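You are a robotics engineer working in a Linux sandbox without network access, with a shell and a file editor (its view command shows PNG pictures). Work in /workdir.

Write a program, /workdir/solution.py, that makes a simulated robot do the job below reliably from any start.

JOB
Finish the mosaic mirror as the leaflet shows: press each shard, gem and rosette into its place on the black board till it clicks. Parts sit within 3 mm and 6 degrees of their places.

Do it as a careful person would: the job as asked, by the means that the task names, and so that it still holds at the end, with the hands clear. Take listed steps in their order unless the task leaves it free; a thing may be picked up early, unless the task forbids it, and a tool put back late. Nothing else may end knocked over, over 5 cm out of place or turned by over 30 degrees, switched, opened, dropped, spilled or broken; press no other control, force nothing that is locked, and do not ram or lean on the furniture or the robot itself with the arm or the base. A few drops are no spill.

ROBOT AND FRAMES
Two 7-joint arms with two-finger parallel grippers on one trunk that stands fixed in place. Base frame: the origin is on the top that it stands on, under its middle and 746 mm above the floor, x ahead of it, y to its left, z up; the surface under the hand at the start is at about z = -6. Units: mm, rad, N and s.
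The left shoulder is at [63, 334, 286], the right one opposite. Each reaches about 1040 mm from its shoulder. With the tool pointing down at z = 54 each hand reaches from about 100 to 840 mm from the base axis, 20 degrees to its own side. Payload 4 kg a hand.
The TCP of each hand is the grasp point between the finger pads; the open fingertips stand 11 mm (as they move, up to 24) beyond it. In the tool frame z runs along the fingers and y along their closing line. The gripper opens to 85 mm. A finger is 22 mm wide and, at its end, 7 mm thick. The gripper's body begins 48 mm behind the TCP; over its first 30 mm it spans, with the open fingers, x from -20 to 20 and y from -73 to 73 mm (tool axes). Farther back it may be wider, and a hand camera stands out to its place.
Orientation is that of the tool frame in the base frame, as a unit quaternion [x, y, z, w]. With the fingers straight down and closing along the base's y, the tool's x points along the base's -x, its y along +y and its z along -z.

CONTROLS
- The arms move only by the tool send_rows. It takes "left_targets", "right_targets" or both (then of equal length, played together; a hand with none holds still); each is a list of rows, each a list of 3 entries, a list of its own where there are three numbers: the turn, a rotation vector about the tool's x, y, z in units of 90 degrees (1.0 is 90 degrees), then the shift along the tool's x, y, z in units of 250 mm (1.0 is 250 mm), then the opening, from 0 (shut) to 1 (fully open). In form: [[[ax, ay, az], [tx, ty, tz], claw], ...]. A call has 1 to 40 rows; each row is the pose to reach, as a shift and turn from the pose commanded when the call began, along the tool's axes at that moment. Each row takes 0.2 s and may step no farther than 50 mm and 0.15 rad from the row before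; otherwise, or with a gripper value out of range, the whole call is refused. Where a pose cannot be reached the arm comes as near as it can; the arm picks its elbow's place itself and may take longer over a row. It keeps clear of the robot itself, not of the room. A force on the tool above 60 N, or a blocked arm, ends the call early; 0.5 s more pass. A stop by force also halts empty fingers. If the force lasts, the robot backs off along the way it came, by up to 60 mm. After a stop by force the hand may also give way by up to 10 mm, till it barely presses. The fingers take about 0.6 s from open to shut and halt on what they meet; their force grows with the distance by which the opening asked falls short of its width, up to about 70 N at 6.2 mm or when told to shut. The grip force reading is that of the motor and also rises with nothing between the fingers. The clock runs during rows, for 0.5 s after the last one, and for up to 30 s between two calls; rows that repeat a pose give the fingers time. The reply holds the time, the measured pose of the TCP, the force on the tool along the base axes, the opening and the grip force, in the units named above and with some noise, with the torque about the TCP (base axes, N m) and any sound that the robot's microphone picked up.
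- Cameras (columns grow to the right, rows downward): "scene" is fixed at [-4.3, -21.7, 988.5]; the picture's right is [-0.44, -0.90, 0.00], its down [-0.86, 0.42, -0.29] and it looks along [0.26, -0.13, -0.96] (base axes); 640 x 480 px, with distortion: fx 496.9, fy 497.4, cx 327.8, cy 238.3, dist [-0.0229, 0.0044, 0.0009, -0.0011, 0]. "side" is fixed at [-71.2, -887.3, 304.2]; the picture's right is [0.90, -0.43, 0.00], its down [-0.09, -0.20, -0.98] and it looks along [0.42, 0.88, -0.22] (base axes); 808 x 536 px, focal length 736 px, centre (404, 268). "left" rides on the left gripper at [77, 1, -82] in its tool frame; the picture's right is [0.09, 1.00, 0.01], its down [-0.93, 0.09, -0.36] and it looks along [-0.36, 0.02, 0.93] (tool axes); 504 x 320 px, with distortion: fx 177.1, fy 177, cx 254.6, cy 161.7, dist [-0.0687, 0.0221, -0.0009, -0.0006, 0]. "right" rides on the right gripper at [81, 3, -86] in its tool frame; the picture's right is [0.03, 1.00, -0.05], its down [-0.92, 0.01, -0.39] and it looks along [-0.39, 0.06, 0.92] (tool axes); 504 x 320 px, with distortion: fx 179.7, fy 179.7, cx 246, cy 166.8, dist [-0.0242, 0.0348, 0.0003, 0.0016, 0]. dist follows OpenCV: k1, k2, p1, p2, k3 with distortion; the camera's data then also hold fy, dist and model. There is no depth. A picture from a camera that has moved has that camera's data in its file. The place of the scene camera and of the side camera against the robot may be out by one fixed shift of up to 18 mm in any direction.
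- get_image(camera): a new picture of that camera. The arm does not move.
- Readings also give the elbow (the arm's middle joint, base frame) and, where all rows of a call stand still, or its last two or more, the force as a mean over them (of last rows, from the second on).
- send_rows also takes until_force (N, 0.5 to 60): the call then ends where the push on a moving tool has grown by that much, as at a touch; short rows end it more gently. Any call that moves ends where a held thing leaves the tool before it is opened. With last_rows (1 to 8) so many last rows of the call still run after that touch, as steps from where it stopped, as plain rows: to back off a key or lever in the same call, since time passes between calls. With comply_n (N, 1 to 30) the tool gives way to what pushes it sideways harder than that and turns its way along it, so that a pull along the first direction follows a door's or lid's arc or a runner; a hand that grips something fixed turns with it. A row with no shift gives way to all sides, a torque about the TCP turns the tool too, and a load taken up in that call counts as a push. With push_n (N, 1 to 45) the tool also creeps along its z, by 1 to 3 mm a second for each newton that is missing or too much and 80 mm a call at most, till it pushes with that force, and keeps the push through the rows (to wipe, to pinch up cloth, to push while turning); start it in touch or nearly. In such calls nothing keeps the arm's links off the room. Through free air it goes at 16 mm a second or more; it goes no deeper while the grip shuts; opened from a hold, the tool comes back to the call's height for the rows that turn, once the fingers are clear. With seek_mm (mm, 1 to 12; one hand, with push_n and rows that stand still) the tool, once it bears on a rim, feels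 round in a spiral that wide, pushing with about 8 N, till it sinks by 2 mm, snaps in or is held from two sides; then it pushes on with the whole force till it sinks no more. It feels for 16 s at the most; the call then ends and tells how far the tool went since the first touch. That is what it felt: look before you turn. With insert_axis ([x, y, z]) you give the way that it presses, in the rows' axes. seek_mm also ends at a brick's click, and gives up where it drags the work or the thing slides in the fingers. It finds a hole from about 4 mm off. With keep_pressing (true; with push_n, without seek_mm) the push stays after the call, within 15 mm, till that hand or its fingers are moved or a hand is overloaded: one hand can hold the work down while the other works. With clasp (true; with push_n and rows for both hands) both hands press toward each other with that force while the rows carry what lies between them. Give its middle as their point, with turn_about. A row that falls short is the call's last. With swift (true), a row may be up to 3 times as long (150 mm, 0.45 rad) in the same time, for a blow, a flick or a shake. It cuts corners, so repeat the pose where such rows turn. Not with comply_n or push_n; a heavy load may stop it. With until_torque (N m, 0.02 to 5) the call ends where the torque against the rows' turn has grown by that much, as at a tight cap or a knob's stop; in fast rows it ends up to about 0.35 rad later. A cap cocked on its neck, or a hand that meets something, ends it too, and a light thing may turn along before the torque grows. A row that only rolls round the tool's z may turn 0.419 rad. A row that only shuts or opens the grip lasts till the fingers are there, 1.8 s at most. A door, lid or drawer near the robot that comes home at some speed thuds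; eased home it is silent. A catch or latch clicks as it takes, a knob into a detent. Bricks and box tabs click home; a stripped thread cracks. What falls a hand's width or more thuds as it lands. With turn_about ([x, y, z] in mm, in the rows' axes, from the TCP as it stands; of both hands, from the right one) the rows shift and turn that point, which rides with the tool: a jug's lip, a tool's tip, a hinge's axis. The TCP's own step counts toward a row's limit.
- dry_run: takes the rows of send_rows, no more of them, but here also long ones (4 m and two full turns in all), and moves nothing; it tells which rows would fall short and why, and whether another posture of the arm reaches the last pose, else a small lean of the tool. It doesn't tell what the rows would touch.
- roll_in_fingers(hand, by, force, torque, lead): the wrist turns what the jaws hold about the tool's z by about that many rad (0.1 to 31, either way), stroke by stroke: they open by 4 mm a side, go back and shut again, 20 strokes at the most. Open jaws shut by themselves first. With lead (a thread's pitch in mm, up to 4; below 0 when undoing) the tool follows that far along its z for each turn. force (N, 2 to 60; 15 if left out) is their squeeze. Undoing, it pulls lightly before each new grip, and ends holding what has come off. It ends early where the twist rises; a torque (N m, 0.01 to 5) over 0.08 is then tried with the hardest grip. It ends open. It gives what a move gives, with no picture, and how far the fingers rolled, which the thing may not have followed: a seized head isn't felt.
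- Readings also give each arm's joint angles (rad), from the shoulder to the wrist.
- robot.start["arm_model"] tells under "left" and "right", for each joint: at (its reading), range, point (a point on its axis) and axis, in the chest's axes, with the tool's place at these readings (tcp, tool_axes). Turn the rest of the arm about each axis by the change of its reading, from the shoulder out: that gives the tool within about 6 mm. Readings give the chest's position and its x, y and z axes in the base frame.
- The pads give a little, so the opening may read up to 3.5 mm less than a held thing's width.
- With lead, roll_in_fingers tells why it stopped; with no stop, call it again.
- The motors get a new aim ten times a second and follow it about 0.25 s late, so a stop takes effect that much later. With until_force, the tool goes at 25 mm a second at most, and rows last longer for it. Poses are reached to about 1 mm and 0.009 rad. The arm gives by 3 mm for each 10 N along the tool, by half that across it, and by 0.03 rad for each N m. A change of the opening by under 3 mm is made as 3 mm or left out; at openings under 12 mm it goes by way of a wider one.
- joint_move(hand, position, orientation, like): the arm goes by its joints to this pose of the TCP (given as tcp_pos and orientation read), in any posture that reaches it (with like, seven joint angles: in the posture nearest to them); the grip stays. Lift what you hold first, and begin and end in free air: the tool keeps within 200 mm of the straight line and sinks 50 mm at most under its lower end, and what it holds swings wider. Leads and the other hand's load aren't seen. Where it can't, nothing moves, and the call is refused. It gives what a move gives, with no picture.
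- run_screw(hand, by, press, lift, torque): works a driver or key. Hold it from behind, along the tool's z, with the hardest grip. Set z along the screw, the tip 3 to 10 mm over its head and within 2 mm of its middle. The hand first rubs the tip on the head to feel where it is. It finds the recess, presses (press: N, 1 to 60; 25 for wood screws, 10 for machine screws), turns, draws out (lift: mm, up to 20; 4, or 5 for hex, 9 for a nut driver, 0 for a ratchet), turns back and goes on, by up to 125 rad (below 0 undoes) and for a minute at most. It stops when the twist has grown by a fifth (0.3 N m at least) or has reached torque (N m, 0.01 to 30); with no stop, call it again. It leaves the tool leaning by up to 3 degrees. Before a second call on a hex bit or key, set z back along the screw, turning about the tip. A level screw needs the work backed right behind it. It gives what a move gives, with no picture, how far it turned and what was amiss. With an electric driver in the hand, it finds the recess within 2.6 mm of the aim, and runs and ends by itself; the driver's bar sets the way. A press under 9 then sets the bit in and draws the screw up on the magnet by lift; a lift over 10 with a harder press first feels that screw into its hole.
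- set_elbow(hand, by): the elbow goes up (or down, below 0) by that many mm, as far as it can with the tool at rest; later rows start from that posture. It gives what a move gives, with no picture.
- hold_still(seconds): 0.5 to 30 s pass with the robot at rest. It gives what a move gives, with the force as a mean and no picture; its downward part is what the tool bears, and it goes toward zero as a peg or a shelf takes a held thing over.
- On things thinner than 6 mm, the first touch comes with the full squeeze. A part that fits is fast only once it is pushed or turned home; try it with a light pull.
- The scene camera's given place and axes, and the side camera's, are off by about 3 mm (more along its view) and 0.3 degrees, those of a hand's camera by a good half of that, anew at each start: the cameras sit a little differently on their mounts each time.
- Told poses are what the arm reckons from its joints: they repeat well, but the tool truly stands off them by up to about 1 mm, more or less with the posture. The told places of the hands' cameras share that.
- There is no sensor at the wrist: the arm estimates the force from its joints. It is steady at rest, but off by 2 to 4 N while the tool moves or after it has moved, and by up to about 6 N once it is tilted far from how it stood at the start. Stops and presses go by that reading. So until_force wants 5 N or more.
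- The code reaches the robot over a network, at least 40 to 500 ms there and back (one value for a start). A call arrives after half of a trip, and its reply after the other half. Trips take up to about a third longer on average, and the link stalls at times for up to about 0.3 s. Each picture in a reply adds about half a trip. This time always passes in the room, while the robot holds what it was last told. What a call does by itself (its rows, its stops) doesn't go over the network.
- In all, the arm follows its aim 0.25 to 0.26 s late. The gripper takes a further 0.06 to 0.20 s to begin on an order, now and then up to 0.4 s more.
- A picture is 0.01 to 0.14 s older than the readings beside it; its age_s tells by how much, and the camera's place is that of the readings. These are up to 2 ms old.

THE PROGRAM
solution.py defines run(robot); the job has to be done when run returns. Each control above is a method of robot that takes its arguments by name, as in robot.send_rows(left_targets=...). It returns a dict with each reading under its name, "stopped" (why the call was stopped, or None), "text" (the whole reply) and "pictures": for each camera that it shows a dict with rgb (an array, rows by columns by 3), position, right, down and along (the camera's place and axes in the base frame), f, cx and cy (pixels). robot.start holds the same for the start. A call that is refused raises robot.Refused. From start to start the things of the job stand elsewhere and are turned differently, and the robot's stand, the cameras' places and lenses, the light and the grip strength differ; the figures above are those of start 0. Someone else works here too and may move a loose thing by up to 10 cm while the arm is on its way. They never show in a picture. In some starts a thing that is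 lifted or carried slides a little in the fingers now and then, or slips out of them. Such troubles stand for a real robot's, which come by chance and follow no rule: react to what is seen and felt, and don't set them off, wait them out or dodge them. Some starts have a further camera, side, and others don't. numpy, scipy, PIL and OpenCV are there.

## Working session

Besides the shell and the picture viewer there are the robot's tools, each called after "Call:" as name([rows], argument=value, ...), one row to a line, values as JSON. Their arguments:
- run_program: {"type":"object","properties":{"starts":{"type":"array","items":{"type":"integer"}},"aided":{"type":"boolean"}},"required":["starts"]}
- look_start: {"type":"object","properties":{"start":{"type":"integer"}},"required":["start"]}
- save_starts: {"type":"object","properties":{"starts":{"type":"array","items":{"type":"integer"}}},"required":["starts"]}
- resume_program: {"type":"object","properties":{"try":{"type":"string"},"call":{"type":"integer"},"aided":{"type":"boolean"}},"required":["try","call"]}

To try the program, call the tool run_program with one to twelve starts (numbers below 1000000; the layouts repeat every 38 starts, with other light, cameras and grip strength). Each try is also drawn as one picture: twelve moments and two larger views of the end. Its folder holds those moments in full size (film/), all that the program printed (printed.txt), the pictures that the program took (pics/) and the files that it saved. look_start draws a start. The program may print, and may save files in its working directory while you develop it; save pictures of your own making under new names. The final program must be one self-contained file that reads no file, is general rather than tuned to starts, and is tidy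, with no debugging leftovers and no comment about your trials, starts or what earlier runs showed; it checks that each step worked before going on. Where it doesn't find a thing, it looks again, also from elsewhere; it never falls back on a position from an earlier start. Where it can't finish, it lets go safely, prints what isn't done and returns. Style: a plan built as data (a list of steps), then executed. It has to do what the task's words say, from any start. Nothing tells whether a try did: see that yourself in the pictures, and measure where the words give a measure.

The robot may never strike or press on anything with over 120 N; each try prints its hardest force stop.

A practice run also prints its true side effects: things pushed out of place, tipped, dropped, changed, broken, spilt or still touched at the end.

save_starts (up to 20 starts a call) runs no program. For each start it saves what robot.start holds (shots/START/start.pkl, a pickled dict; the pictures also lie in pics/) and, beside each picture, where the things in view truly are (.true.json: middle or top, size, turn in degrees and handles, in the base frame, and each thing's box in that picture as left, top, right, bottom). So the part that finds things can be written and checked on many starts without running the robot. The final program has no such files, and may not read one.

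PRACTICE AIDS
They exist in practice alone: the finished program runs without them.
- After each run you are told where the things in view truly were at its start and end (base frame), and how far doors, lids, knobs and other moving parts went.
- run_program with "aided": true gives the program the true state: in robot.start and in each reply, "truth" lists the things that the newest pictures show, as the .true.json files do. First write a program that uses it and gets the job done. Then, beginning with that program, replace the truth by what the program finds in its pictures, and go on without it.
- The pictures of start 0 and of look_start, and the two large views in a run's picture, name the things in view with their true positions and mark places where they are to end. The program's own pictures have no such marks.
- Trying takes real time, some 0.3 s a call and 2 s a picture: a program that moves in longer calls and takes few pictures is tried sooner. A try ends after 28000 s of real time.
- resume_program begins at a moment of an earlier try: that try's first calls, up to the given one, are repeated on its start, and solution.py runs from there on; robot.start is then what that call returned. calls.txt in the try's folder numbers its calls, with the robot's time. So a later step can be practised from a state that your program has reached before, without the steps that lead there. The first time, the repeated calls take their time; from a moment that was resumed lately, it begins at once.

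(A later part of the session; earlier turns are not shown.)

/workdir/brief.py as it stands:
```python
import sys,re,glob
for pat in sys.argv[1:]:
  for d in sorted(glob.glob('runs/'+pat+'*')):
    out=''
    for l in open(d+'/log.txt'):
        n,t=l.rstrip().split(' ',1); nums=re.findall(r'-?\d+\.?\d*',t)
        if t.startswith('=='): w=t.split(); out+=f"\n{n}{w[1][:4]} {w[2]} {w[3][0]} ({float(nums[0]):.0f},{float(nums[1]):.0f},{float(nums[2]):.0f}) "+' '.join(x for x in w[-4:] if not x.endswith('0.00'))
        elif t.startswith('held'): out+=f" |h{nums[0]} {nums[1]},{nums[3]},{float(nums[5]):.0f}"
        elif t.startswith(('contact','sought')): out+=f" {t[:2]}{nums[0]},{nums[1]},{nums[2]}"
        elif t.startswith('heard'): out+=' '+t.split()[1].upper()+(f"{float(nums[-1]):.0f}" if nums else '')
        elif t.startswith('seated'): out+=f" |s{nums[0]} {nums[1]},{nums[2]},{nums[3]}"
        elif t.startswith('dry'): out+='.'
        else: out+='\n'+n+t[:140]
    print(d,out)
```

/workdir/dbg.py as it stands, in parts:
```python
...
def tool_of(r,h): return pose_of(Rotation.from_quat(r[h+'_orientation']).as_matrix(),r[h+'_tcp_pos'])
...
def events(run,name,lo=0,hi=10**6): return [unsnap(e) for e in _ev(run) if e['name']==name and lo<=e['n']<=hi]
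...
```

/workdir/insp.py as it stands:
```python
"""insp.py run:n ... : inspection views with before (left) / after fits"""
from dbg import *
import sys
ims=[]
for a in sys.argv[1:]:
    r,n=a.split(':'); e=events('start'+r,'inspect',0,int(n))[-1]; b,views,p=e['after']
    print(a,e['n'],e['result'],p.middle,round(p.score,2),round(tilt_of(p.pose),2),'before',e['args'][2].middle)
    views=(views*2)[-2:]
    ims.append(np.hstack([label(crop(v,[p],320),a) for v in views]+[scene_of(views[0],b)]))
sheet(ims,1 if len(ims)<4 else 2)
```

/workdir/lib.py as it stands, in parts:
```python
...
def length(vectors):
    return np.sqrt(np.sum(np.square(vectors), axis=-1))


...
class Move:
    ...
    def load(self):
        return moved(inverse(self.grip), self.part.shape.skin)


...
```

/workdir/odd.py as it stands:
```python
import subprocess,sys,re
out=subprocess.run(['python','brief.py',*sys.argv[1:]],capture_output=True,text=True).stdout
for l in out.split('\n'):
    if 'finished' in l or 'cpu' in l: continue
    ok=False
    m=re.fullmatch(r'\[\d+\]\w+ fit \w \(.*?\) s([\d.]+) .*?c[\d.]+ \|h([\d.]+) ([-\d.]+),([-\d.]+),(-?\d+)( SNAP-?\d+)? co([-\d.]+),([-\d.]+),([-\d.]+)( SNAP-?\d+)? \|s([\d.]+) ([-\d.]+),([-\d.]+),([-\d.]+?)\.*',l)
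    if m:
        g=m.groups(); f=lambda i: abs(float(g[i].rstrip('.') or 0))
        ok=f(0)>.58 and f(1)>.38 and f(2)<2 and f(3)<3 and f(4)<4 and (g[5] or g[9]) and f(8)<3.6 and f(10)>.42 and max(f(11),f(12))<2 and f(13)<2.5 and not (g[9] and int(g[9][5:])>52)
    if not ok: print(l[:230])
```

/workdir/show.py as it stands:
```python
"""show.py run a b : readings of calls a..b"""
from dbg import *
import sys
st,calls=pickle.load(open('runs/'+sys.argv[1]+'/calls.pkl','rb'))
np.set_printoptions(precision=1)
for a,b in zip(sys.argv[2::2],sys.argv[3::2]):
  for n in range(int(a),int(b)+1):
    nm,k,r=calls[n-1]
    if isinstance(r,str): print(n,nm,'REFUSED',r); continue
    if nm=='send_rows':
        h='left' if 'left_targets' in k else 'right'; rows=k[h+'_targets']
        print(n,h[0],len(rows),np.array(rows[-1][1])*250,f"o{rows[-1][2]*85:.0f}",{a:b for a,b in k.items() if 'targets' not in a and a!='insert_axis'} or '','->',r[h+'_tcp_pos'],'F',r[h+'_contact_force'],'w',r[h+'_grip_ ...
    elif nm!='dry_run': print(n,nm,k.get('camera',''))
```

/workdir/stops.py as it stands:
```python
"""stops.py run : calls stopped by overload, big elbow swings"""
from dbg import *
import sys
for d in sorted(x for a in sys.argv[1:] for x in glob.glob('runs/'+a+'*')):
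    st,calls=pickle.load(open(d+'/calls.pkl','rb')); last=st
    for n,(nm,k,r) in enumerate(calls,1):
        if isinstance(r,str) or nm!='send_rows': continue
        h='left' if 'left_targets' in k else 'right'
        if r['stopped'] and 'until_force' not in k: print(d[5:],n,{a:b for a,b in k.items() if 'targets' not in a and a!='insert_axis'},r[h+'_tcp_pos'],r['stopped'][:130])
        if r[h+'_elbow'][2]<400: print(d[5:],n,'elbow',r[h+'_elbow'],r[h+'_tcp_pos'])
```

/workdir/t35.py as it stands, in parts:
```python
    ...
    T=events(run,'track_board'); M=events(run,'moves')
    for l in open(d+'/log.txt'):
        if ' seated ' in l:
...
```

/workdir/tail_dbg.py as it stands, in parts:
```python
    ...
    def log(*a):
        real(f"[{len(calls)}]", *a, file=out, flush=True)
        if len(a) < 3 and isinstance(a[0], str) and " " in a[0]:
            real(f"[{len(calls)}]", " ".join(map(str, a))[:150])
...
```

Call:
run_program(starts=[117064,607683,35480,485591,539058,756571,949384,955465,2846,866664])

```text
start 117064: the program ran to its end; ended at 794 s after 483 calls; force stops 0; side effects: none; picture: runs/021_start117064/film.png
truly, at the start (base frame, mm): black mirror board middle [364.0, -77.0, 6.0], turned -82.0 degrees; blue shard middle [407.0, -261.0, 17.0], turned -29.0 degrees; yellow shard middle [287.0, -298.0, 17.0], turned 157.0 degrees; pink shard middle [418.0, -409.0, 17.0], turned 164.0 degrees; teal shard middle [342.0, -424.0, 17.0], turned 25.0 degrees; orange shard middle [253.0, 220.0, 17.0], turned 135.0 degrees; purple shard middle [351.0, 170.0, 17.0], turned 32.0 degrees; green shard middle [326.0, 245.0, 17.0], turned -51.0 degrees; red shard middle [286.0, 130.0, 17.0], turned 175.0 degrees; white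 gem middle [415.0, 191.0, 17.0], turned -148.0 degrees; white gem middle [527.0, -337.0, 17.0], turned -32.0 degrees; gold rosette middle [428.0, 290.0, 12.0], turned -109.0 degrees; gold rosette middle [506.0, -253.0, 12.0], turned 133.0 degrees; gold rosette middle [451.0, 132.0, 12.0], turned -129.0 degrees; gold rosette middle [529.0, -410.0, 12.0], turned 33.0 degrees; second shard tray middle [412.0, -347.0, 2.0], turned -82.0 degrees
truly, at the end (base frame, mm): black mirror board middle [365.0, -77.0, 6.0], turned -82.0 degrees; blue shard middle [416.0, -123.0, 19.0], turned -82.0 degrees; yellow shard middle [427.0, -66.0, 19.0], turned -82.0 degrees; pink shard middle [395.0, -12.0, 19.0], turned -82.0 degrees; teal shard middle [342.0, -4.0, 19.0], turned -82.0 degrees; orange shard middle [286.0, -28.0, 19.0], turned -82.0 degrees; purple shard middle [278.0, -85.0, 19.0], turned -81.0 degrees; green shard middle [302.0, -138.0, 19.0], turned -82.0 degrees; red shard middle [366.0, -153.0, 19.0], turned -82.0 degrees; white gem middle [335.0, 48.0, 19.0], turned -82.0 degrees; white gem middle [371.0, -205.0, 19.0], turned -82.0 degrees; gold rosette middle [257.0, 37.0, 14.0], turned -86.0 degrees; gold rosette middle [449.0, -194.0, 14.0], turned 132.0 degrees; gold rosette middle [412.0, 60.0, 14.0], turned -147.0 degrees; gold rosette middle [294.0, -216.0, 14.0], turned -21.0 degrees; blue shorts middle [423.0, 461.0, 33.0], its own corners (two of the hem, then the upper outer ends) [[428.0, 508.0, 1.0], [300.0, 481.0, 1.0], [316.0, 377.0, 5.0], [466.0, 373.0, 2.0]], the middle of its top edge [352.0, 431.0, 1.0], 18% lying open
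[161] press in the blue shard: the blue part is not where it was
[483] The mosaic mirror is finished.

start 607683: the program ran to its end; ended at 832 s after 459 calls; force stops 0; side effects: none; picture: runs/021_start607683/film.png
truly, at the start (base frame, mm): black mirror board middle [266.0, -123.0, 4.0], turned 9.0 degrees; blue shard middle [317.0, 103.0, 14.0], turned 42.0 degrees; yellow shard middle [241.0, 72.0, 14.0], turned 114.0 degrees; pink shard middle [373.0, -464.0, 14.0], turned 150.0 degrees; teal shard middle [262.0, -482.0, 14.0], turned 13.0 degrees; orange shard middle [181.0, -362.0, 2.0], turned 89.0 degrees; purple shard middle [444.0, -411.0, 14.0], turned 140.0 degrees; green shard middle [324.0, 182.0, 14.0], turned -151.0 degrees; red shard middle [108.0, 181.0, 2.0], turned -112.0 degrees; white gem middle [400.0, 135.0, 14.0], turned -35.0 degrees; white gem middle [389.0, -316.0, 14.0], turned 70.0 degrees; gold rosette middle [405.0, 216.0, 10.0], turned 57.0 degrees; gold rosette middle [459.0, -314.0, 10.0], turned -38.0 degrees; gold rosette middle [421.0, 67.0, 10.0], turned 15.0 degrees; gold rosette middle [469.0, -464.0, 10.0], turned -29.0 degrees; purple t-shirt middle [489.0, -639.0, 34.0], its own corners (two of the hem, then the upper outer ends) [[488.0, -558.0, 0.0], [512.0, -633.0, 0.0], [393.0, -663.0, 0.0], [558.0, -573.0, 1.0]], the middle of its top edge [444.0, -734.0, 0.0], 17% lying open
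truly, at the end (base frame, mm): black mirror board middle [266.0, -124.0, 4.0], turned 9.0 degrees; blue shard middle [308.0, -76.0, 16.0], turned 8.0 degrees; yellow shard middle [255.0, -65.0, 16.0], turned 8.0 degrees; pink shard middle [205.0, -96.0, 16.0], turned 9.0 degrees; teal shard middle [197.0, -146.0, 16.0], turned 9.0 degrees; orange shard middle [220.0, -198.0, 16.0], turned 8.0 degrees; purple shard middle [274.0, -206.0, 16.0], turned 9.0 degrees; green shard middle [324.0, -183.0, 16.0], turned 9.0 degrees; red shard middle [337.0, -123.0, 16.0], turned 9.0 degrees; white gem middle [387.0, -117.0, 16.0], turned 9.0 degrees; white gem middle [148.0, -153.0, 16.0], turned 8.0 degrees; gold rosette middle [376.0, -44.0, 12.0], turned 37.0 degrees; gold rosette middle [159.0, -226.0, 12.0], turned -53.0 degrees; gold rosette middle [137.0, -80.0, 12.0], turned -23.0 degrees; gold rosette middle [398.0, -190.0, 12.0], turned -110.0 degrees
[459] The mosaic mirror is finished.

start 35480: the program ran to its end; ended at 1033 s after 558 calls; force stops 0; side effects: none; picture: runs/021_start35480/film.png
truly, at the start (base frame, mm): black mirror board middle [321.0, -98.0, 3.0], turned -99.0 degrees; blue shard middle [456.0, 172.0, 14.0], turned -145.0 degrees; yellow shard middle [189.0, -298.0, 14.0], turned 79.0 degrees; pink shard middle [344.0, 223.0, 14.0], turned 177.0 degrees; teal shard middle [197.0, -393.0, 14.0], turned -148.0 degrees; orange shard middle [257.0, 167.0, 14.0], turned -96.0 degrees; purple shard middle [295.0, -292.0, 14.0], turned 143.0 degrees; green shard middle [261.0, -361.0, 14.0], turned 79.0 degrees; red shard middle [243.0, 325.0, 7.0], turned 73.0 degrees; white gem middle [396.0, 109.0, 14.0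], turned -177.0 degrees; white gem middle [410.0, -384.0, 14.0], turned -35.0 degrees; gold rosette middle [483.0, 231.0, 9.0], turned 155.0 degrees; gold rosette middle [393.0, -315.0, 9.0], turned -155.0 degrees; gold rosette middle [460.0, 82.0, 9.0], turned -168.0 degrees; gold rosette middle [372.0, -464.0, 9.0], turned 77.0 degrees; first shard tray middle [372.0, 172.0, 0.0], turned -99.0 degrees
truly, at the end (base frame, mm): black mirror board middle [321.0, -98.0, 3.0], turned -99.0 degrees; blue shard middle [354.0, -154.0, 16.0], turned -99.0 degrees; yellow shard middle [381.0, -106.0, 16.0], turned -99.0 degrees; pink shard middle [367.0, -48.0, 16.0], turned -99.0 degrees; teal shard middle [321.0, -26.0, 16.0], turned -99.0 degrees; orange shard middle [264.0, -32.0, 16.0], turned -99.0 degrees; purple shard middle [240.0, -81.0, 16.0], turned -99.0 degrees; green shard middle [247.0, -136.0, 16.0], turned -99.0 degrees; red shard middle [301.0, -167.0, 16.0], turned -99.0 degrees; white gem middle [329.0, 24.0, 16.0], turned -99.0 degrees; white gem middle [291.0, -216.0, 16.0], turned -99.0 degrees; gold rosette middle [256.0, 35.0, 11.0], turned 168.0 degrees; gold rosette middle [364.0, -228.0, 11.0], turned -128.0 degrees; gold rosette middle [403.0, 12.0, 11.0], turned -155.0 degrees; gold rosette middle [218.0, -204.0, 11.0], turned 54.0 degrees; purple t-shirt middle [363.0, -637.0, 33.0], its own corners (two of the hem, then the upper outer ends) [[380.0, -558.0, 0.0], [387.0, -636.0, -1.0], [264.0, -639.0, -1.0], [445.0, -589.0, 1.0]], the middle of its top edge [297.0, -719.0, -1.0], 17% lying open
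[262] press in the green shard: the right arm did not get there: stopped in row 7 (right hand): the held thing left the tool; the commanded pose is now the 
[433] press in rosette 1: the right arm did not get there: stopped in row 3 (right hand): the held thing left the tool; the commanded pose is now the measur
[558] The mosaic mirror is finished.

start 485591: the program ran to its end; ended at 675 s after 453 calls; force stops 0; side effects: none; picture: runs/021_start485591/film.png
truly, at the start (base frame, mm): black mirror board middle [369.0, -46.0, 0.0], turned -81.0 degrees; blue shard middle [502.0, -321.0, 10.0], turned -180.0 degrees; yellow shard middle [282.0, 281.0, 10.0], turned -113.0 degrees; pink shard middle [388.0, 255.0, 10.0], turned 125.0 degrees; teal shard middle [324.0, -370.0, 10.0], turned 117.0 degrees; orange shard middle [303.0, -273.0, 10.0], turned -134.0 degrees; purple shard middle [385.0, 151.0, 10.0], turned 53.0 degrees; green shard middle [374.0, -398.0, 10.0], turned -144.0 degrees; red shard middle [171.0, 285.0, -2.0], turned -14.0 degrees; white gem middle [491.0, 246.0, 10.0], turned 140.0 degrees; white gem middle [416.0, -219.0, 10.0], turned 113.0 degrees; gold rosette middle [449.0, 312.0, 6.0], turned 143.0 degrees; gold rosette middle [478.0, -248.0, 6.0], turned -12.0 degrees; gold rosette middle [459.0, 169.0, 6.0], turned -58.0 degrees; gold rosette middle [484.0, -391.0, 6.0], turned -66.0 degrees; first shard tray middle [359.0, 233.0, -3.0], turned -86.0 degrees
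truly, at the end (base frame, mm): black mirror board middle [312.0, -53.0, 0.0], turned -81.0 degrees; blue shard middle [359.0, -94.0, 12.0], turned -81.0 degrees; yellow shard middle [368.0, -43.0, 12.0], turned -81.0 degrees; pink shard middle [339.0, 5.0, 12.0], turned -81.0 degrees; teal shard middle [291.0, 12.0, 12.0], turned -81.0 degrees; orange shard middle [241.0, -11.0, 12.0], turned -81.0 degrees; purple shard middle [234.0, -62.0, 12.0], turned -81.0 degrees; green shard middle [256.0, -110.0, 12.0], turned -81.0 degrees; red shard middle [314.0, -122.0, 12.0], turned -81.0 degrees; white gem middle [284.0, 59.0, 12.0], turned 99.0 degrees; white gem middle [320.0, -169.0, 12.0], turned 99.0 degrees; gold rosette middle [214.0, 48.0, 8.0], turned 179.0 degrees; gold rosette middle [390.0, -158.0, 8.0], turned 12.0 degrees; gold rosette middle [353.0, 70.0, 8.0], turned -82.0 degrees; gold rosette middle [250.0, -180.0, 8.0], turned -118.0 degrees
[32] find the board and the parts: the board was not felt
[453] The mosaic mirror is finished.

start 539058: the program ran to its end; ended at 972 s after 454 calls; force stops 0; side effects: none; picture: runs/021_start539058/film.png
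truly, at the start (base frame, mm): black mirror board middle [329.0, -63.0, 9.0], turned -99.0 degrees; blue shard middle [319.0, -297.0, 20.0], turned -20.0 degrees; yellow shard middle [207.0, 199.0, 15.0], turned -16.0 degrees; pink shard middle [291.0, -385.0, 20.0], turned -44.0 degrees; teal shard middle [184.0, -392.0, 20.0], turned 86.0 degrees; orange shard middle [182.0, -310.0, 20.0], turned -5.0 degrees; purple shard middle [502.0, 208.0, 20.0], turned 69.0 degrees; green shard middle [382.0, 280.0, 20.0], turned 99.0 degrees; red shard middle [252.0, 298.0, 20.0], turned -46.0 degrees; white gem middle [402.0, 172.0, 20.0], turned 22.0 degrees; white gem middle [401.0, -341.0, 20.0], turned -159.0 degrees; gold rosette middle [499.0, 266.0, 15.0], turned -77.0 degrees; gold rosette middle [410.0, -274.0, 15.0], turned -32.0 degrees; gold rosette middle [473.0, 113.0, 15.0], turned 133.0 degrees; gold rosette middle [386.0, -428.0, 15.0], turned -30.0 degrees; purple t-shirt middle [371.0, -602.0, 39.0], its own corners (two of the hem, then the upper outer ends) [[388.0, -523.0, 5.0], [394.0, -601.0, 5.0], [271.0, -604.0, 4.0], [453.0, -554.0, 6.0]], the middle of its top edge [305.0, -684.0, 5.0], 17% lying open
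truly, at the end (base frame, mm): black mirror board middle [329.0, -63.0, 9.0], turned -99.0 degrees; blue shard middle [318.0, -297.0, 20.0], turned -20.0 degrees; yellow shard middle [207.0, 199.0, 15.0], turned -16.0 degrees; pink shard middle [291.0, -385.0, 20.0], turned -44.0 degrees; teal shard middle [177.0, -391.0, 20.0], turned 109.0 degrees; orange shard middle [181.0, -311.0, 20.0], turned -5.0 degrees; purple shard middle [502.0, 208.0, 20.0], turned 69.0 degrees; green shard middle [382.0, 280.0, 20.0], turned 99.0 degrees; red shard middle [252.0, 298.0, 20.0], turned -46.0 degrees; white gem middle [402.0, 172.0, 20.0], turned 22.0 degrees; white gem middle [401.0, -341.0, 20.0], turned -159.0 degrees; gold rosette middle [499.0, 266.0, 15.0], turned -77.0 degrees; gold rosette middle [410.0, -274.0, 15.0], turned -32.0 degrees; gold rosette middle [473.0, 113.0, 15.0], turned 133.0 degrees; gold rosette middle [386.0, -428.0, 15.0], turned -30.0 degrees; purple t-shirt middle [371.0, -602.0, 39.0], its own corners (two of the hem, then the upper outer ends) [[388.0, -523.0, 5.0], [394.0, -601.0, 5.0], [271.0, -604.0, 4.0], [453.0, -554.0, 6.0]], the middle of its top edge [305.0, -684.0, 5.0], 17% lying open
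[89] press in the teal shard: the teal part is not where it was
[143] press in the teal shard: the teal part is not where it was
[196] press in the teal shard: the teal part is not where it was
[250] press in the teal shard: the teal part is not where it was
[301] press in the teal shard: the teal part is not where it was
[353] press in the teal shard: the teal part is not where it was
[402] press in the teal shard: the teal part is not where it was
[451] press in the teal shard: the teal part is not where it was
[454] Not done: press in the teal shard; press in the pink shard; press in the yellow shard; press in the blue shard; press in the red shard; press in the g

start 756571: the program ran to its end; ended at 880 s after 567 calls; force stops 0; side effects: none; picture: runs/021_start756571/film.png
truly, at the start (base frame, mm): black mirror board middle [337.0, -79.0, 5.0], turned -78.0 degrees; blue shard middle [381.0, 197.0, 16.0], turned 168.0 degrees; yellow shard middle [189.0, 99.0, 16.0], turned 62.0 degrees; pink shard middle [401.0, -354.0, 16.0], turned -149.0 degrees; teal shard middle [324.0, -424.0, 16.0], turned -104.0 degrees; orange shard middle [161.0, 260.0, 16.0], turned -58.0 degrees; purple shard middle [266.0, 180.0, 16.0], turned -146.0 degrees; green shard middle [256.0, 253.0, 16.0], turned 155.0 degrees; red shard middle [270.0, -311.0, 16.0], turned -26.0 degrees; white gem middle [367.0, -261.0, 16.0], turned 97.0 degrees; white gem middle [508.0, -349.0, 16.0], turned -99.0 degrees; gold rosette middle [371.0, 280.0, 11.0], turned -101.0 degrees; gold rosette middle [469.0, -255.0, 11.0], turned 52.0 degrees; gold rosette middle [399.0, 135.0, 11.0], turned 151.0 degrees; gold rosette middle [497.0, -399.0, 11.0], turned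 164.0 degrees; mirror leaflet middle [594.0, 7.0, 129.0], turned -80.0 degrees
truly, at the end (base frame, mm): black mirror board middle [337.0, -79.0, 5.0], turned -79.0 degrees; blue shard middle [387.0, -118.0, 18.0], turned -78.0 degrees; yellow shard middle [395.0, -65.0, 18.0], turned -79.0 degrees; pink shard middle [362.0, -18.0, 18.0], turned -78.0 degrees; teal shard middle [313.0, -12.0, 18.0], turned -79.0 degrees; orange shard middle [262.0, -38.0, 18.0], turned -78.0 degrees; purple shard middle [258.0, -91.0, 18.0], turned -79.0 degrees; green shard middle [282.0, -139.0, 18.0], turned -78.0 degrees; red shard middle [342.0, -149.0, 18.0], turned -79.0 degrees; white gem middle [303.0, 36.0, 18.0], turned 101.0 degrees; white gem middle [350.0, -197.0, 18.0], turned -79.0 degrees; gold rosette middle [279.0, -212.0, 13.0], turned -133.0 degrees; gold rosette middle [375.0, 50.0, 13.0], turned 99.0 degrees; gold rosette middle [232.0, 21.0, 13.0], turned -170.0 degrees; gold rosette middle [421.0, -183.0, 13.0], turned 70.0 degrees; blue shorts middle [364.0, 458.0, 34.0], its own corners (two of the hem, then the upper outer ends) [[366.0, 505.0, 2.0], [240.0, 472.0, 2.0], [262.0, 369.0, 6.0], [412.0, 373.0, 3.0]], the middle of its top edge [294.0, 424.0, 2.0], 18% lying open
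[236] press in the purple shard: the purple part is not where it was
[504] press in rosette 4: the rosette part is not where it was
[567] The mosaic mirror is finished.

start 949384: the program ran to its end; ended at 573 s after 396 calls; force stops 0; side effects: none; picture: runs/021_start949384/film.png
truly, at the start (base frame, mm): black mirror board middle [333.0, -90.0, 9.0], turned -90.0 degrees; blue shard middle [429.0, 185.0, 20.0], turned 22.0 degrees; yellow shard middle [206.0, 276.0, 20.0], turned -128.0 degrees; pink shard middle [331.0, 229.0, 20.0], turned 164.0 degrees; teal shard middle [226.0, -432.0, 20.0], turned -104.0 degrees; orange shard middle [182.0, -315.0, 16.0], turned -90.0 degrees; purple shard middle [341.0, 116.0, 20.0], turned 106.0 degrees; green shard middle [379.0, -418.0, 20.0], turned -17.0 degrees; red shard middle [216.0, 112.0, 20.0], turned 107.0 degrees; white gem middle [363.0, -319.0, 20.0], turned -85.0 degrees; white gem middle [430.0, -353.0, 20.0], turned 32.0 degrees; gold rosette middle [441.0, 269.0, 15.0], turned -61.0 degrees; gold rosette middle [439.0, -297.0, 15.0], turned -17.0 degrees; gold rosette middle [443.0, 117.0, 15.0], turned 152.0 degrees; gold rosette middle [435.0, -449.0, 15.0], turned 109.0 degrees; mirror leaflet middle [599.0, -32.0, 132.0], turned -91.0 degrees
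truly, at the end (base frame, mm): black mirror board middle [333.0, -91.0, 9.0], turned -90.0 degrees; blue shard middle [375.0, -142.0, 22.0], turned -90.0 degrees; yellow shard middle [394.0, -90.0, 22.0], turned -90.0 degrees; pink shard middle [371.0, -35.0, 22.0], turned -90.0 degrees; teal shard middle [322.0, -19.0, 22.0], turned -90.0 degrees; orange shard middle [266.0, -34.0, 22.0], turned -91.0 degrees; purple shard middle [250.0, -87.0, 22.0], turned -90.0 degrees; green shard middle [264.0, -141.0, 22.0], turned -91.0 degrees; red shard middle [323.0, -163.0, 22.0], turned -91.0 degrees; white gem middle [323.0, 31.0, 22.0], turned -91.0 degrees; white gem middle [321.0, -214.0, 22.0], turned 89.0 degrees; gold rosette middle [248.0, 32.0, 17.0], turned -32.0 degrees; gold rosette middle [396.0, -215.0, 17.0], turned 30.0 degrees; gold rosette middle [398.0, 31.0, 17.0], turned 150.0 degrees; gold rosette middle [246.0, -213.0, 17.0], turned 58.0 degrees
[396] The mosaic mirror is finished.

start 955465: the program ran to its end; ended at 627 s after 435 calls; force stops 0; side effects: none; picture: runs/021_start955465/film.png
truly, at the start (base frame, mm): black mirror board middle [317.0, -38.0, 3.0], turned 17.0 degrees; blue shard middle [362.0, -205.0, 14.0], turned -3.0 degrees; yellow shard middle [230.0, 103.0, 14.0], turned 28.0 degrees; pink shard middle [286.0, 277.0, 14.0], turned -132.0 degrees; teal shard middle [343.0, -389.0, 14.0], turned -144.0 degrees; orange shard middle [197.0, -347.0, 1.0], turned 21.0 degrees; purple shard middle [326.0, 131.0, 14.0], turned -69.0 degrees; green shard middle [447.0, -359.0, 14.0], turned -31.0 degrees; red shard middle [89.0, 233.0, 7.0], turned 84.0 degrees; white gem middle [396.0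, 224.0, 14.0], turned -155.0 degrees; white gem middle [499.0, -296.0, 14.0], turned -144.0 degrees; gold rosette middle [372.0, 314.0, 9.0], turned 32.0 degrees; gold rosette middle [484.0, -218.0, 9.0], turned 174.0 degrees; gold rosette middle [403.0, 157.0, 9.0], turned -158.0 degrees; gold rosette middle [513.0, -375.0, 9.0], turned -157.0 degrees; blue shorts middle [360.0, 489.0, 30.0], its own corners (two of the hem, then the upper outer ends) [[362.0, 536.0, -2.0], [236.0, 503.0, -2.0], [256.0, 401.0, 2.0], [407.0, 403.0, -1.0]], the middle of its top edge [289.0, 455.0, -2.0], 18% lying open
truly, at the end (base frame, mm): black mirror board middle [318.0, -37.0, 3.0], turned 17.0 degrees; blue shard middle [356.0, 21.0, 16.0], turned 17.0 degrees; yellow shard middle [298.0, 23.0, 16.0], turned 17.0 degrees; pink shard middle [250.0, -17.0, 16.0], turned 17.0 degrees; teal shard middle [250.0, -71.0, 16.0], turned 17.0 degrees; orange shard middle [283.0, -122.0, 16.0], turned 17.0 degrees; purple shard middle [340.0, -122.0, 16.0], turned 17.0 degrees; green shard middle [389.0, -90.0, 16.0], turned 17.0 degrees; red shard middle [393.0, -24.0, 16.0], turned 17.0 degrees; white gem middle [445.0, -10.0, 16.0], turned -163.0 degrees; white gem middle [199.0, -86.0, 16.0], turned 17.0 degrees; gold rosette middle [421.0, 65.0, 12.0], turned 80.0 degrees; gold rosette middle [222.0, -161.0, 12.0], turned 139.0 degrees; gold rosette middle [176.0, -11.0, 12.0], turned -137.0 degrees; gold rosette middle [468.0, -85.0, 12.0], turned 109.0 degrees; blue shorts middle [360.0, 489.0, 30.0], its own corners (two of the hem, then the upper outer ends) [[362.0, 536.0, -2.0], [236.0, 503.0, -2.0], [256.0, 401.0, 2.0], [407.0, 403.0, -1.0]], the middle of its top edge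 [289.0, 455.0, -2.0], 18% lying open
[435] The mosaic mirror is finished.

start 2846: the program ran to its end; ended at 787 s after 429 calls; force stops 0; side effects: none; picture: runs/021_start2846/film.png
truly, at the start (base frame, mm): black mirror board middle [328.0, -129.0, 1.0], turned -86.0 degrees; blue shard middle [368.0, -289.0, 13.0], turned 168.0 degrees; yellow shard middle [154.0, 93.0, 0.0], turned 112.0 degrees; pink shard middle [400.0, -451.0, 12.0], turned -137.0 degrees; teal shard middle [311.0, -466.0, 12.0], turned -120.0 degrees; orange shard middle [280.0, -356.0, 12.0], turned 159.0 degrees; purple shard middle [322.0, 100.0, 12.0], turned 48.0 degrees; green shard middle [375.0, 164.0, 12.0], turned 175.0 degrees; red shard middle [129.0, 215.0, 0.0], turned -155.0 degrees; white gem middle [445.0, 152.0, 12.0], turned -53.0 degrees; white gem middle [486.0, -385.0, 12.0], turned 24.0 degrees; gold rosette middle [416.0, 229.0, 7.0], turned 51.0 degrees; gold rosette middle [459.0, -319.0, 7.0], turned -38.0 degrees; gold rosette middle [426.0, 76.0, 7.0], turned -17.0 degrees; gold rosette middle [476.0, -471.0, 7.0], turned 161.0 degrees; mirror leaflet middle [604.0, -150.0, 124.0], turned -86.0 degrees
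truly, at the end (base frame, mm): black mirror board middle [329.0, -127.0, 1.0], turned -86.0 degrees; blue shard middle [375.0, -175.0, 14.0], turned -86.0 degrees; yellow shard middle [390.0, -122.0, 14.0], turned -86.0 degrees; pink shard middle [363.0, -68.0, 14.0], turned -86.0 degrees; teal shard middle [313.0, -56.0, 14.0], turned -86.0 degrees; orange shard middle [257.0, -75.0, 14.0], turned -86.0 degrees; purple shard middle [245.0, -129.0, 14.0], turned -86.0 degrees; green shard middle [264.0, -182.0, 14.0], turned -86.0 degrees; red shard middle [325.0, -200.0, 14.0], turned -86.0 degrees; white gem middle [309.0, -5.0, 14.0], turned -86.0 degrees; white gem middle [326.0, -251.0, 14.0], turned 94.0 degrees; gold rosette middle [234.0, -10.0, 10.0], turned 63.0 degrees; gold rosette middle [402.0, -246.0, 10.0], turned -29.0 degrees; gold rosette middle [385.0, 0.0, 10.0], turned -28.0 degrees; gold rosette middle [251.0, -256.0, 10.0], turned 123.0 degrees
[429] The mosaic mirror is finished.

start 866664: the program ran to its end; ended at 728 s after 470 calls; force stops 0; side effects: none; picture: runs/021_start866664/film.png
truly, at the start (base frame, mm): black mirror board middle [321.0, -11.0, 4.0], turned -97.0 degrees; blue shard middle [369.0, -276.0, 14.0], turned -159.0 degrees; yellow shard middle [185.0, 216.0, 3.0], turned 23.0 degrees; pink shard middle [292.0, -344.0, 14.0], turned 39.0 degrees; teal shard middle [183.0, -344.0, 14.0], turned 73.0 degrees; orange shard middle [112.0, -225.0, 3.0], turned -111.0 degrees; purple shard middle [287.0, -205.0, 14.0], turned 1.0 degrees; green shard middle [369.0, 265.0, 14.0], turned 36.0 degrees; red shard middle [205.0, 337.0, 3.0], turned 146.0 degrees; white gem middle [475.0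, 198.0, 14.0], turned -112.0 degrees; white gem middle [359.0, 147.0, 14.0], turned 141.0 degrees; gold rosette middle [459.0, 306.0, 10.0], turned 114.0 degrees; gold rosette middle [381.0, -218.0, 10.0], turned 44.0 degrees; gold rosette middle [439.0, 167.0, 10.0], turned -54.0 degrees; gold rosette middle [378.0, -357.0, 10.0], turned -35.0 degrees; mirror leaflet middle [562.0, -120.0, 128.0], turned -95.0 degrees
truly, at the end (base frame, mm): black mirror board middle [320.0, -12.0, 4.0], turned -97.0 degrees; blue shard middle [353.0, -63.0, 16.0], turned -97.0 degrees; yellow shard middle [376.0, -18.0, 16.0], turned -97.0 degrees; pink shard middle [361.0, 35.0, 16.0], turned -97.0 degrees; teal shard middle [318.0, 55.0, 16.0], turned -98.0 degrees; orange shard middle [265.0, 47.0, 16.0], turned -98.0 degrees; purple shard middle [245.0, 1.0, 16.0], turned -98.0 degrees; green shard middle [253.0, -50.0, 16.0], turned -98.0 degrees; red shard middle [303.0, -77.0, 16.0], turned -97.0 degrees; white gem middle [296.0, -123.0, 16.0], turned -97.0 degrees; white gem middle [324.0, 101.0, 16.0], turned 83.0 degrees; gold rosette middle [256.0, 110.0, 12.0], turned -178.0 degrees; gold rosette middle [364.0, -132.0, 12.0], turned 51.0 degrees; gold rosette middle [393.0, 92.0, 12.0], turned -68.0 degrees; gold rosette middle [227.0, -114.0, 12.0], turned -43.0 degrees; purple t-shirt middle [363.0, -544.0, 35.0], its own corners (two of the hem, then the upper outer ends) [[376.0, -465.0, 1.0], [386.0, -542.0, 1.0], [263.0, -549.0, 0.0], [442.0, -492.0, 2.0]], the middle of its top edge [300.0, -629.0, 1.0], 17% lying open
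[383] press in rosette 3: the left arm did not get there: stopped in row 8 (left hand): the held thing left the tool; the commanded pose is now the measured
[470] The mosaic mirror is finished.
```

```bash
cd /workdir && python odd.py 021 | cut -c1-170; python stops.py 021 | grep -v "seek_mm\|held thing" | cut -c1-200; python insp.py 539058:73 539058:89 539058:143 539058:196 539058:301 756571:504
```

```text
runs/021_start117064 
[95]pink drag r (421,-406,16) s0.97 c6.0
[161]press in the blue shard: the blue part is not where it was
[250]gree drag r (323,248,16) s0.86 c5.8
runs/021_start2846 
[119]yell drag r (152,93,-0) s0.81 c5.9
runs/021_start35480 
[72]teal drag l (195,-392,14) s0.95 lean0.42 c8.2
[86]teal drag l (184,-378,14) s0.91 lean0.42 c13.9
[217]red drag r (244,327,6) s0.92 tilt0.41 lean0.66 c8.4
[231]red fit r (229,325,2) s0.91 c2.0 |h0.55 0.2,-3.2,-0 co-0.4,0.1,1.7 SNAP49 |s0.73 0.8,0.9,-0.1
[255]gree fit r (262,-366,14) s0.77 lean0.19 c3.1
[262]press in the green shard: the right arm did not get there: stopped in row 7 (right hand): the held thing left the tool; the commanded pose i
[401]gem fit r (410,-384,14) s0.97 c1.4 |h0.57 0.1,-4.1,0 co0.6,-0.2,2.8 SNAP27 |s0.66 -0.1,-0.,-0.
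[424]rose fit r (460,83,13) s0.81 c0.3 |h0.47 -0.1,-0.8,-0
[433]press in rosette 1: the right arm did not get there: stopped in row 3 (right hand): the held thing left the tool; the commanded pose is now 
[475]rose press r (404,13,14) s0.60 c0.0 SNAP19 |s0.72 1.,1.5,0.
runs/021_start485591 
[32]find the board and the parts: the board was not felt
[199]red drag r (171,284,-2) s0.98 lean0.42 c7.2
runs/021_start539058 
[74]teal drag l (185,-392,20) s0.94 lean0.42 c10.9
[89]press in the teal shard: the teal part is not where it was
[128]teal drag l (185,-392,20) s0.76 lean0.42 c10.2
[143]press in the teal shard: the teal part is not where it was
[181]teal drag l (177,-393,20) s0.95 lean0.42 c10.0
[196]press in the teal shard: the teal part is not where it was
[235]teal drag l (177,-393,20) s0.89 lean0.42 c10.2
[250]press in the teal shard: the teal part is not where it was
[288]teal drag l (177,-393,20) s0.93 lean0.60 c10.1
[301]press in the teal shard: the teal part is not where it was
[340]teal drag l (177,-395,20) s0.90 lean0.60 c9.3
[353]press in the teal shard: the teal part is not where it was
[392]teal drag l (178,-393,20) s0.88 lean0.42 c8.7
[402]press in the teal shard: the teal part is not where it was
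[441]teal drag l (178,-391,20) s0.96 lean0.42 c8.7
[451]press in the teal shard: the teal part is not where it was
[454]Not done: press in the teal shard; press in the pink shard; press in the yellow shard; press in the blue shard; press in the red shard; pres
runs/021_start607683 
[72]teal lay r (263,-484,14) s0.90 c6.2
[119]pink drag r (376,-462,14) s0.97 c6.0
runs/021_start756571 
[97]pink fit r (401,-350,16) s0.89 c0.9 |h0.69 -0.2,-0.,-0 co0.2,0.4,4. SNAP35 |s0.75 -0.,0.1,0.
[199]gree drag r (260,252,16) s0.73 c7.1
[236]press in the purple shard: the purple part is not where it was
[298]oran fit r (198,251,16) s0.86 c0.6 |h0.53 1.8,0.,-0 co0.6,0.1,1.9 SNAP40 |s0.71 -2.4,1.2,0.3
[435]rose lay l (429,122,14) s0.78 tilt0.77 lean0.79 c5.9
[488]rose drag l (404,268,14) s0.78 tilt0.77 lean0.77 c37.6
[504]press in rosette 4: the rosette part is not where it was
[546]rose fit l (436,269,15) s0.87 c0.4 |h0.46 0.1,0.,0 co0.,0.2,3.8 so0.1,-0.6,2.3 SNAP33 |s0.67 0.4,-0.1,0.
runs/021_start866664 
[125]yell fit r (186,219,3) s0.84 c0.9 |h0.56 -3.4,-0.,0 co-0.8,0.2,1.9 SNAP37 |s0.71 -0.1,0.7,-1.
[376]rose fit l (459,307,13) s0.84 c0.4
[383]press in rosette 3: the left arm did not get there: stopped in row 8 (left hand): the held thing left the tool; the commanded pose is now th
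[425]rose fit l (425,241,19) s0.82 tilt0.77 c3.6 |h0.5 -1.7,0.,-0 co0.7,-0.4,8.5 so-1.7,0.6,2.9 SNAP26 |s0.74 -0.,0.2,0.
runs/021_start949384 
[328]rose fit r (439,-297,19) s0.81 c0.4 |h0.5 1.2,0.,0 co-0.1,0.4,9.9 SNAP1 so0.5,-0.7,1.9 |s0.62 0.3,0.2,-0.
runs/021_start955465 
[172]red drag r (87,236,7) s0.81 tilt0.21 lean0.54 c8.4

021_start485591 291 elbow [332.0, 28.1, 396.0] [305.2, -280.6, 31.6]
021_start485591 292 elbow [332.0, 28.1, 396.0] [305.4, -280.8, 32.0]
021_start866664 76 elbow [191.9, -53.0, 398.9] [186.1, -345.3, 69.3]
021_start866664 77 elbow [196.0, -55.0, 388.9] [186.5, -344.7, 37.2]
021_start866664 78 elbow [195.1, -54.9, 388.0] [187.1, -345.0, 38.0]
539058:73 73 True [ 184.87 -391.9    19.94] 0.94 0.0 before [ 185.5  -392.01   19.94]
539058:89 89 False [ 170.73 -377.76   19.94] 0.94 0.0 before [ 170.73 -377.76   19.94]
539058:143 143 False [ 221.61 -376.52   19.94] 0.76 0.0 before [ 221.61 -376.52   19.94]
539058:196 196 False [ 169.16 -374.96   19.94] 0.95 0.0 before [ 169.16 -374.96   19.94]
539058:301 301 False [ 161.43 -356.11   19.94] 0.93 0.0 before [ 161.43 -356.11   19.94]
756571:504 504 False [468.46 267.73  14.06] 0.78 0.77 before [468.46 267.73  14.06]
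```

View /workdir/v/o.png

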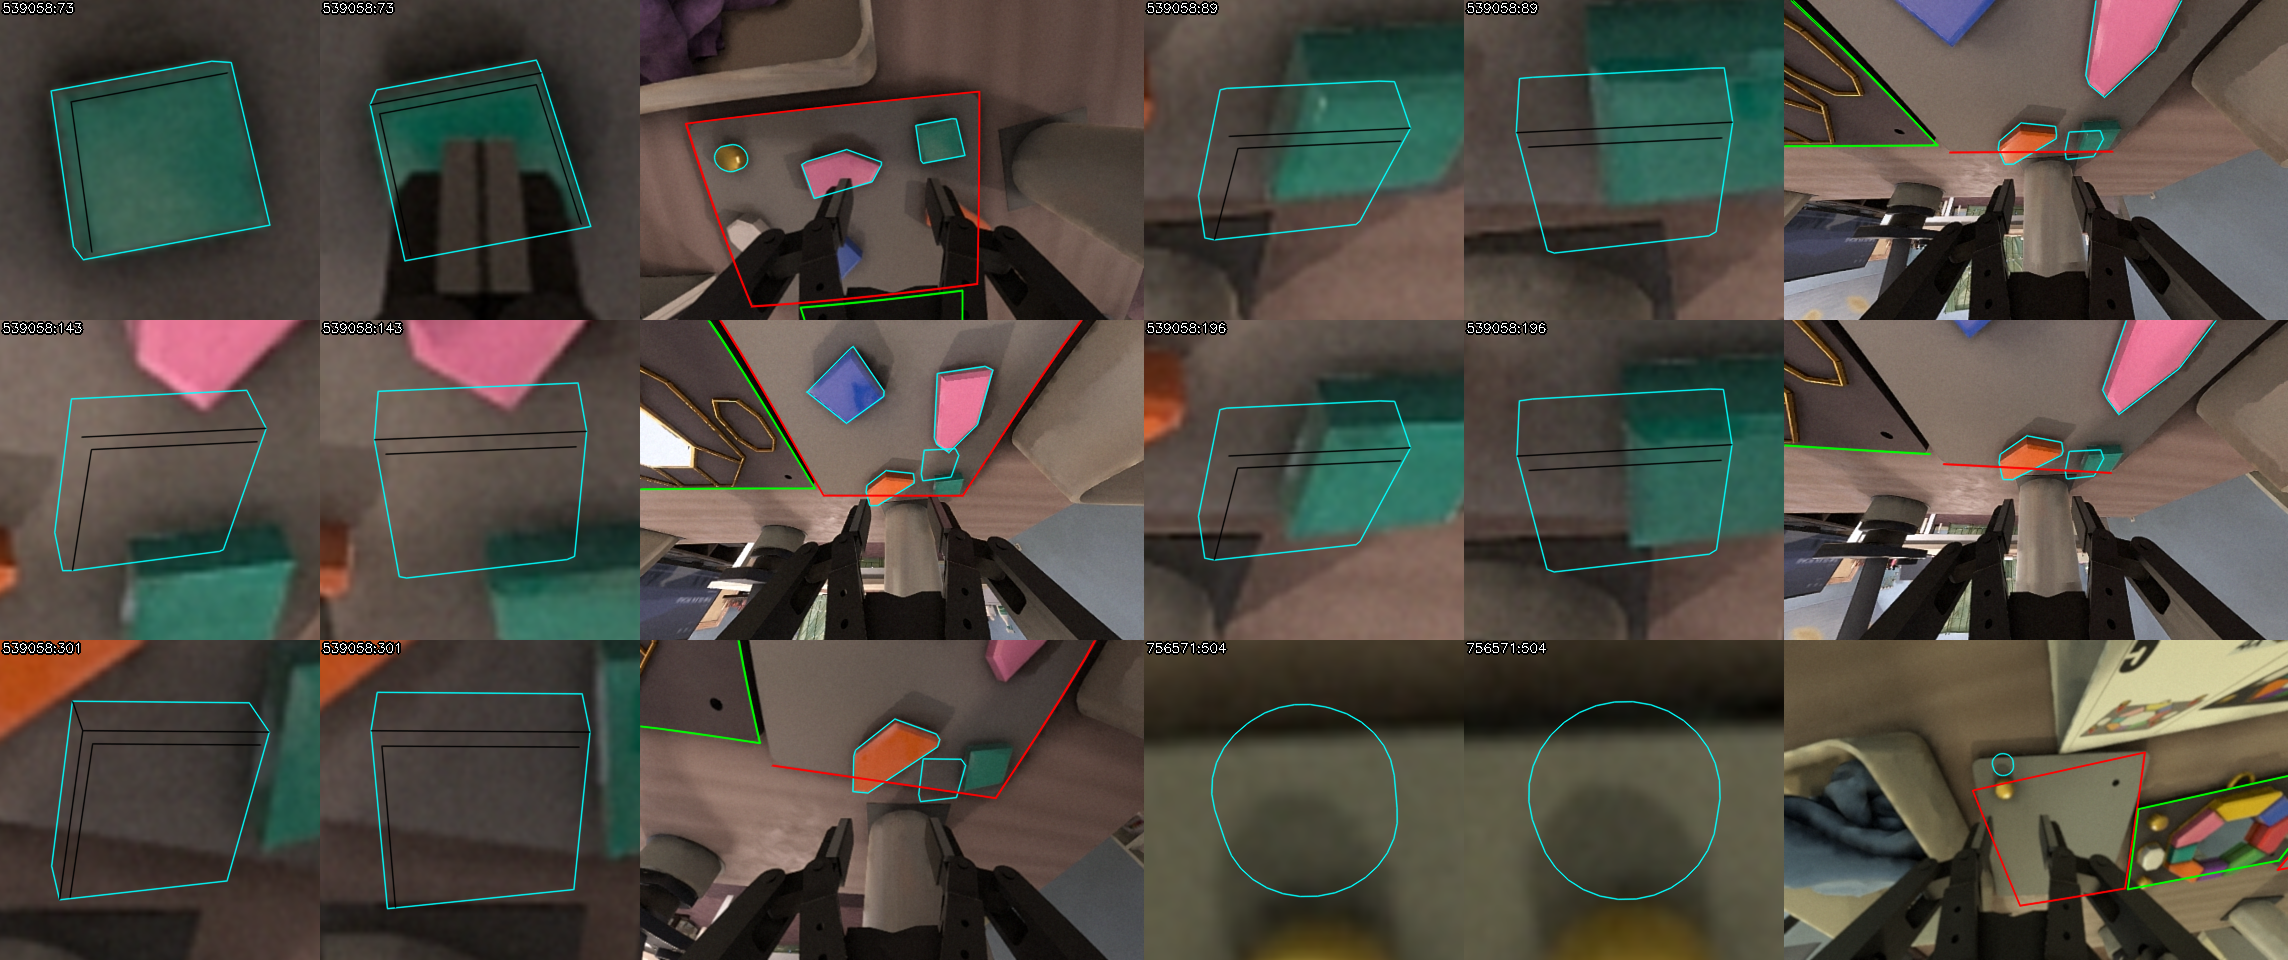

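```bash
cd /workdir && python show.py 021_start539058 75 80 129 134 289 294 | cut -c1-170; cat > t39.py <<'EOF'
from dbg import *
import re,sys
for d in sorted(sum([glob.glob('runs/'+p+'*') for p in sys.argv[1:]],[])):
    L=[l for l in open(d+'/log.txt') if '==' in l and ' drag ' in l]
    if not L: continue
    run=d.split('/')[1]; st,calls=pickle.load(open(d+'/calls.pkl','rb')); EV=sorted(events(run,'inspect')+events(run,'locate'),key=lambda e:e['n'])
    for l in L:
        n=int(l[1:l.index(']')]); kind=l.split()[2]; h=l.split()[4]
        i=next((i for i in range(n,min(n+9,len(calls))) if calls[i][1].get('push_n')==10),None)
        if i is None: continue
        t0,t1=tool_of(calls[i-1][2],h),tool_of(calls[i][2],h); p0=[e for e in EV if e['n']<=n and e['name']=='inspect'][-1]['after'][2].middle
        e=next(e for e in EV if e['n']>i and (e['name']=='locate' or e['result']))
        p1=min((p.middle for p in e['after'][0].loose if p.shape.kind==kind),key=lambda m:length(m-p0))
        print(run,kind,h[0],'z',round(p0[2]-e['after'][0].board.table),'lean',t0[2,:2],'tool',(t1-t0)[:2,3].round(),'part',(p1-p0)[:2].round(),'F',calls[i][2][h+'_contact_force'])
EOF
python t39.py 013 017 018 019 020 021
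```

```text
76 l 10 [-3.7  0.5 -1.8] o0  -> [185.1, -392.3, 84.7] F [-0.4, 0.1, 1.1] w 0.0 41.4  
77 l 3 [-8.3  0.5 18.3] o0  -> [184.4, -392.0, 63.9] F [0.4, -1.0, 1.4] w 0.0 42.0  
78 l 5 [-8.1 -0.4 17.5] o0 {'until_force': 5} -> [184.8, -392.2, 54.2] F [0.4, -1.8, 1.3] w 0.0 41.7 stopped in row 5 (left hand): the force on the tool changed by as muc
79 l 9 [-0. 20.  0.] o0 {'push_n': 10} -> [170.9, -384.5, 54.0] F [2.2, -4.2, 9.2] w 0.0 41.9  
80 l 3 [ 12.3  -0.5 -27.3] o0  -> [168.2, -380.6, 75.6] F [-1.4, -1.6, -0.5] w 0.0 41.4  
130 l 6 [0.2 0.4 0.4] o0  -> [184.9, -393.0, 84.1] F [-1.4, -0.6, 1.0] w 0.0 41.7  
131 l 2 [-8.7  0.7 17.5] o0  -> [184.9, -391.8, 64.3] F [0.6, -2.4, 0.2] w 0.0 41.4  
132 l 5 [-7.7  0.3 18.1] o0 {'until_force': 5} -> [184.8, -391.4, 54.2] F [0.3, -1.5, 1.1] w 0.0 41.9 stopped in row 5 (left hand): the force on the tool changed by as mu
133 l 14 [-29.  -24.3 -13.1] o0 {'push_n': 10} -> [218.5, -380.9, 41.9] F [-0.7, -0.3, 1.0] w 0.0 41.1  
134 l 3 [ 12.3   0.1 -27.3] o0  -> [218.2, -380.6, 71.6] F [-0.7, 0.5, -0.1] w 0.0 41.1  
290 l 6 [0.3 0.4 0.4] o0  -> [180.5, -389.6, 83.8] F [-0.9, -0.9, 1.6] w 0.0 41.5  
291 l 2 [-10.8   0.2  16.4] o0  -> [179.4, -390.1, 63.9] F [-0.4, -1.6, 0.1] w 0.0 41.6  
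292 l 5 [-11.7  -0.3  15.9] o0 {'until_force': 5} -> [180.8, -389.6, 53.8] F [0.4, -1.8, 1.9] w 0.0 42.2 stopped in row 5 (left hand): the force on the tool changed by as
293 l 13 [-12.9  36.9  -8.5] o0 {'push_n': 10} -> [159.6, -358.7, 40.5] F [-0.3, -0.7, 0.4] w 0.0 41.7  
294 l 3 [ 16.9  -0.1 -24.8] o0  -> [158.8, -358.7, 71.0] F [-1.1, -2.2, 1.1] w 0.0 42.2  
017_start44 yellow l z 8 lean [ 0. -0.] tool [-13.  13.] part [-14.  14.] F [1.7, 1.0, 10.9]
017_start57 red r z 16 lean [-0. -0.] tool [-36.  17.] part [-35.  16.] F [2.4, -0.2, 7.9]
017_start71 yellow r z 8 lean [0. 0.] tool [-18.   9.] part [-19.   7.] F [0.9, -1.3, 8.5]
018_start46 pink l z 20 lean [0. 0.] tool [ 36. -15.] part [ 36. -14.] F [-1.2, 1.5, 9.0]
018_start48 green r z 18 lean [-0.  0.] tool [28. 26.] part [27. 27.] F [-1.2, -3.1, 10.2]
018_start56 red r z 7 lean [ 0.   -0.39] tool [-46.  50.] part [-46.  43.] F [-0.3, -4.6, 8.0]
018_start75 teal l z 19 lean [-0. -0.] tool [  1. -19.] part [ -0. -19.] F [-0.1, 6.2, 10.2]
020_start167484 red r z 7 lean [ 0.21 -0.35] tool [-48.  51.] part [-48.  48.] F [2.6, -2.2, 9.4]
020_start559870 teal l z 19 lean [0.24 0.  ] tool [13.  8.] part [13. 12.] F [-0.8, -1.1, 10.3]
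020_start94 red r z 7 lean [ 0.21 -0.35] tool [-38.  21.] part [-38.  19.] F [0.3, -0.2, 8.5]
020_start982284 red r z 7 lean [0.41 0.  ] tool [27. 31.] part [27. 30.] F [0.4, -2.8, 10.0]
021_start117064 pink r z 21 lean [ 0. -0.] tool [ 1. 20.] part [ 1. 19.] F [-1.4, -2.2, 8.6]
021_start117064 green r z 21 lean [0.   0.01] tool [ 14. -10.] part [ 13. -13.] F [-1.9, 5.0, 7.8]
021_start2846 yellow r z 8 lean [-0. -0.] tool [-20.   2.] part [-21.   1.] F [1.6, 0.7, 8.9]
021_start35480 teal l z 20 lean [0.41 0.  ] tool [-10.   8.] part [-11.  13.] F [1.8, -2.5, 12.9]
021_start35480 teal l z 20 lean [0.41 0.  ] tool [ 4. 10.] part [ 3. 15.] F [2.2, -2.2, 11.8]
021_start35480 red r z 13 lean [ 0.25 -0.01] tool [-19.   4.] part [-15.  -2.] F [1.5, 0.0, 6.9]
021_start485591 red r z 7 lean [0.41 0.  ] tool [ 13. -24.] part [ 14. -33.] F [-0.7, 3.6, 14.3]
021_start539058 teal l z 20 lean [0.41 0.  ] tool [-14.   8.] part [0. 0.] F [2.2, -4.2, 9.2]
021_start539058 teal l z 20 lean [0.41 0.  ] tool [34. 10.] part [-8. -1.] F [-0.7, -0.3, 1.0]
021_start539058 teal l z 20 lean [0.41 0.  ] tool [-8. 10.] part [0. 1.] F [1.8, -5.7, 11.3]
021_start539058 teal l z 20 lean [ 0.41 -0.  ] tool [-8. 11.] part [0. 0.] F [2.5, -5.5, 11.6]
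021_start539058 teal l z 20 lean [0.56 0.01] tool [-21.  31.] part [ 0. -1.] F [-0.3, -0.7, 0.4]
021_start539058 teal l z 20 lean [ 0.56 -0.  ] tool [-22.  32.] part [2. 3.] F [-2.1, -1.3, 1.0]
021_start539058 teal l z 20 lean [0.41 0.  ] tool [-9. 11.] part [-0.  2.] F [0.8, -4.4, 10.1]Traceback (most recent call last):
  File "/workdir/t39.py", line 12, in <module>
    e=next(e for e in EV if e['n']>i and (e['name']=='locate' or e['result']))
StopIteration
```

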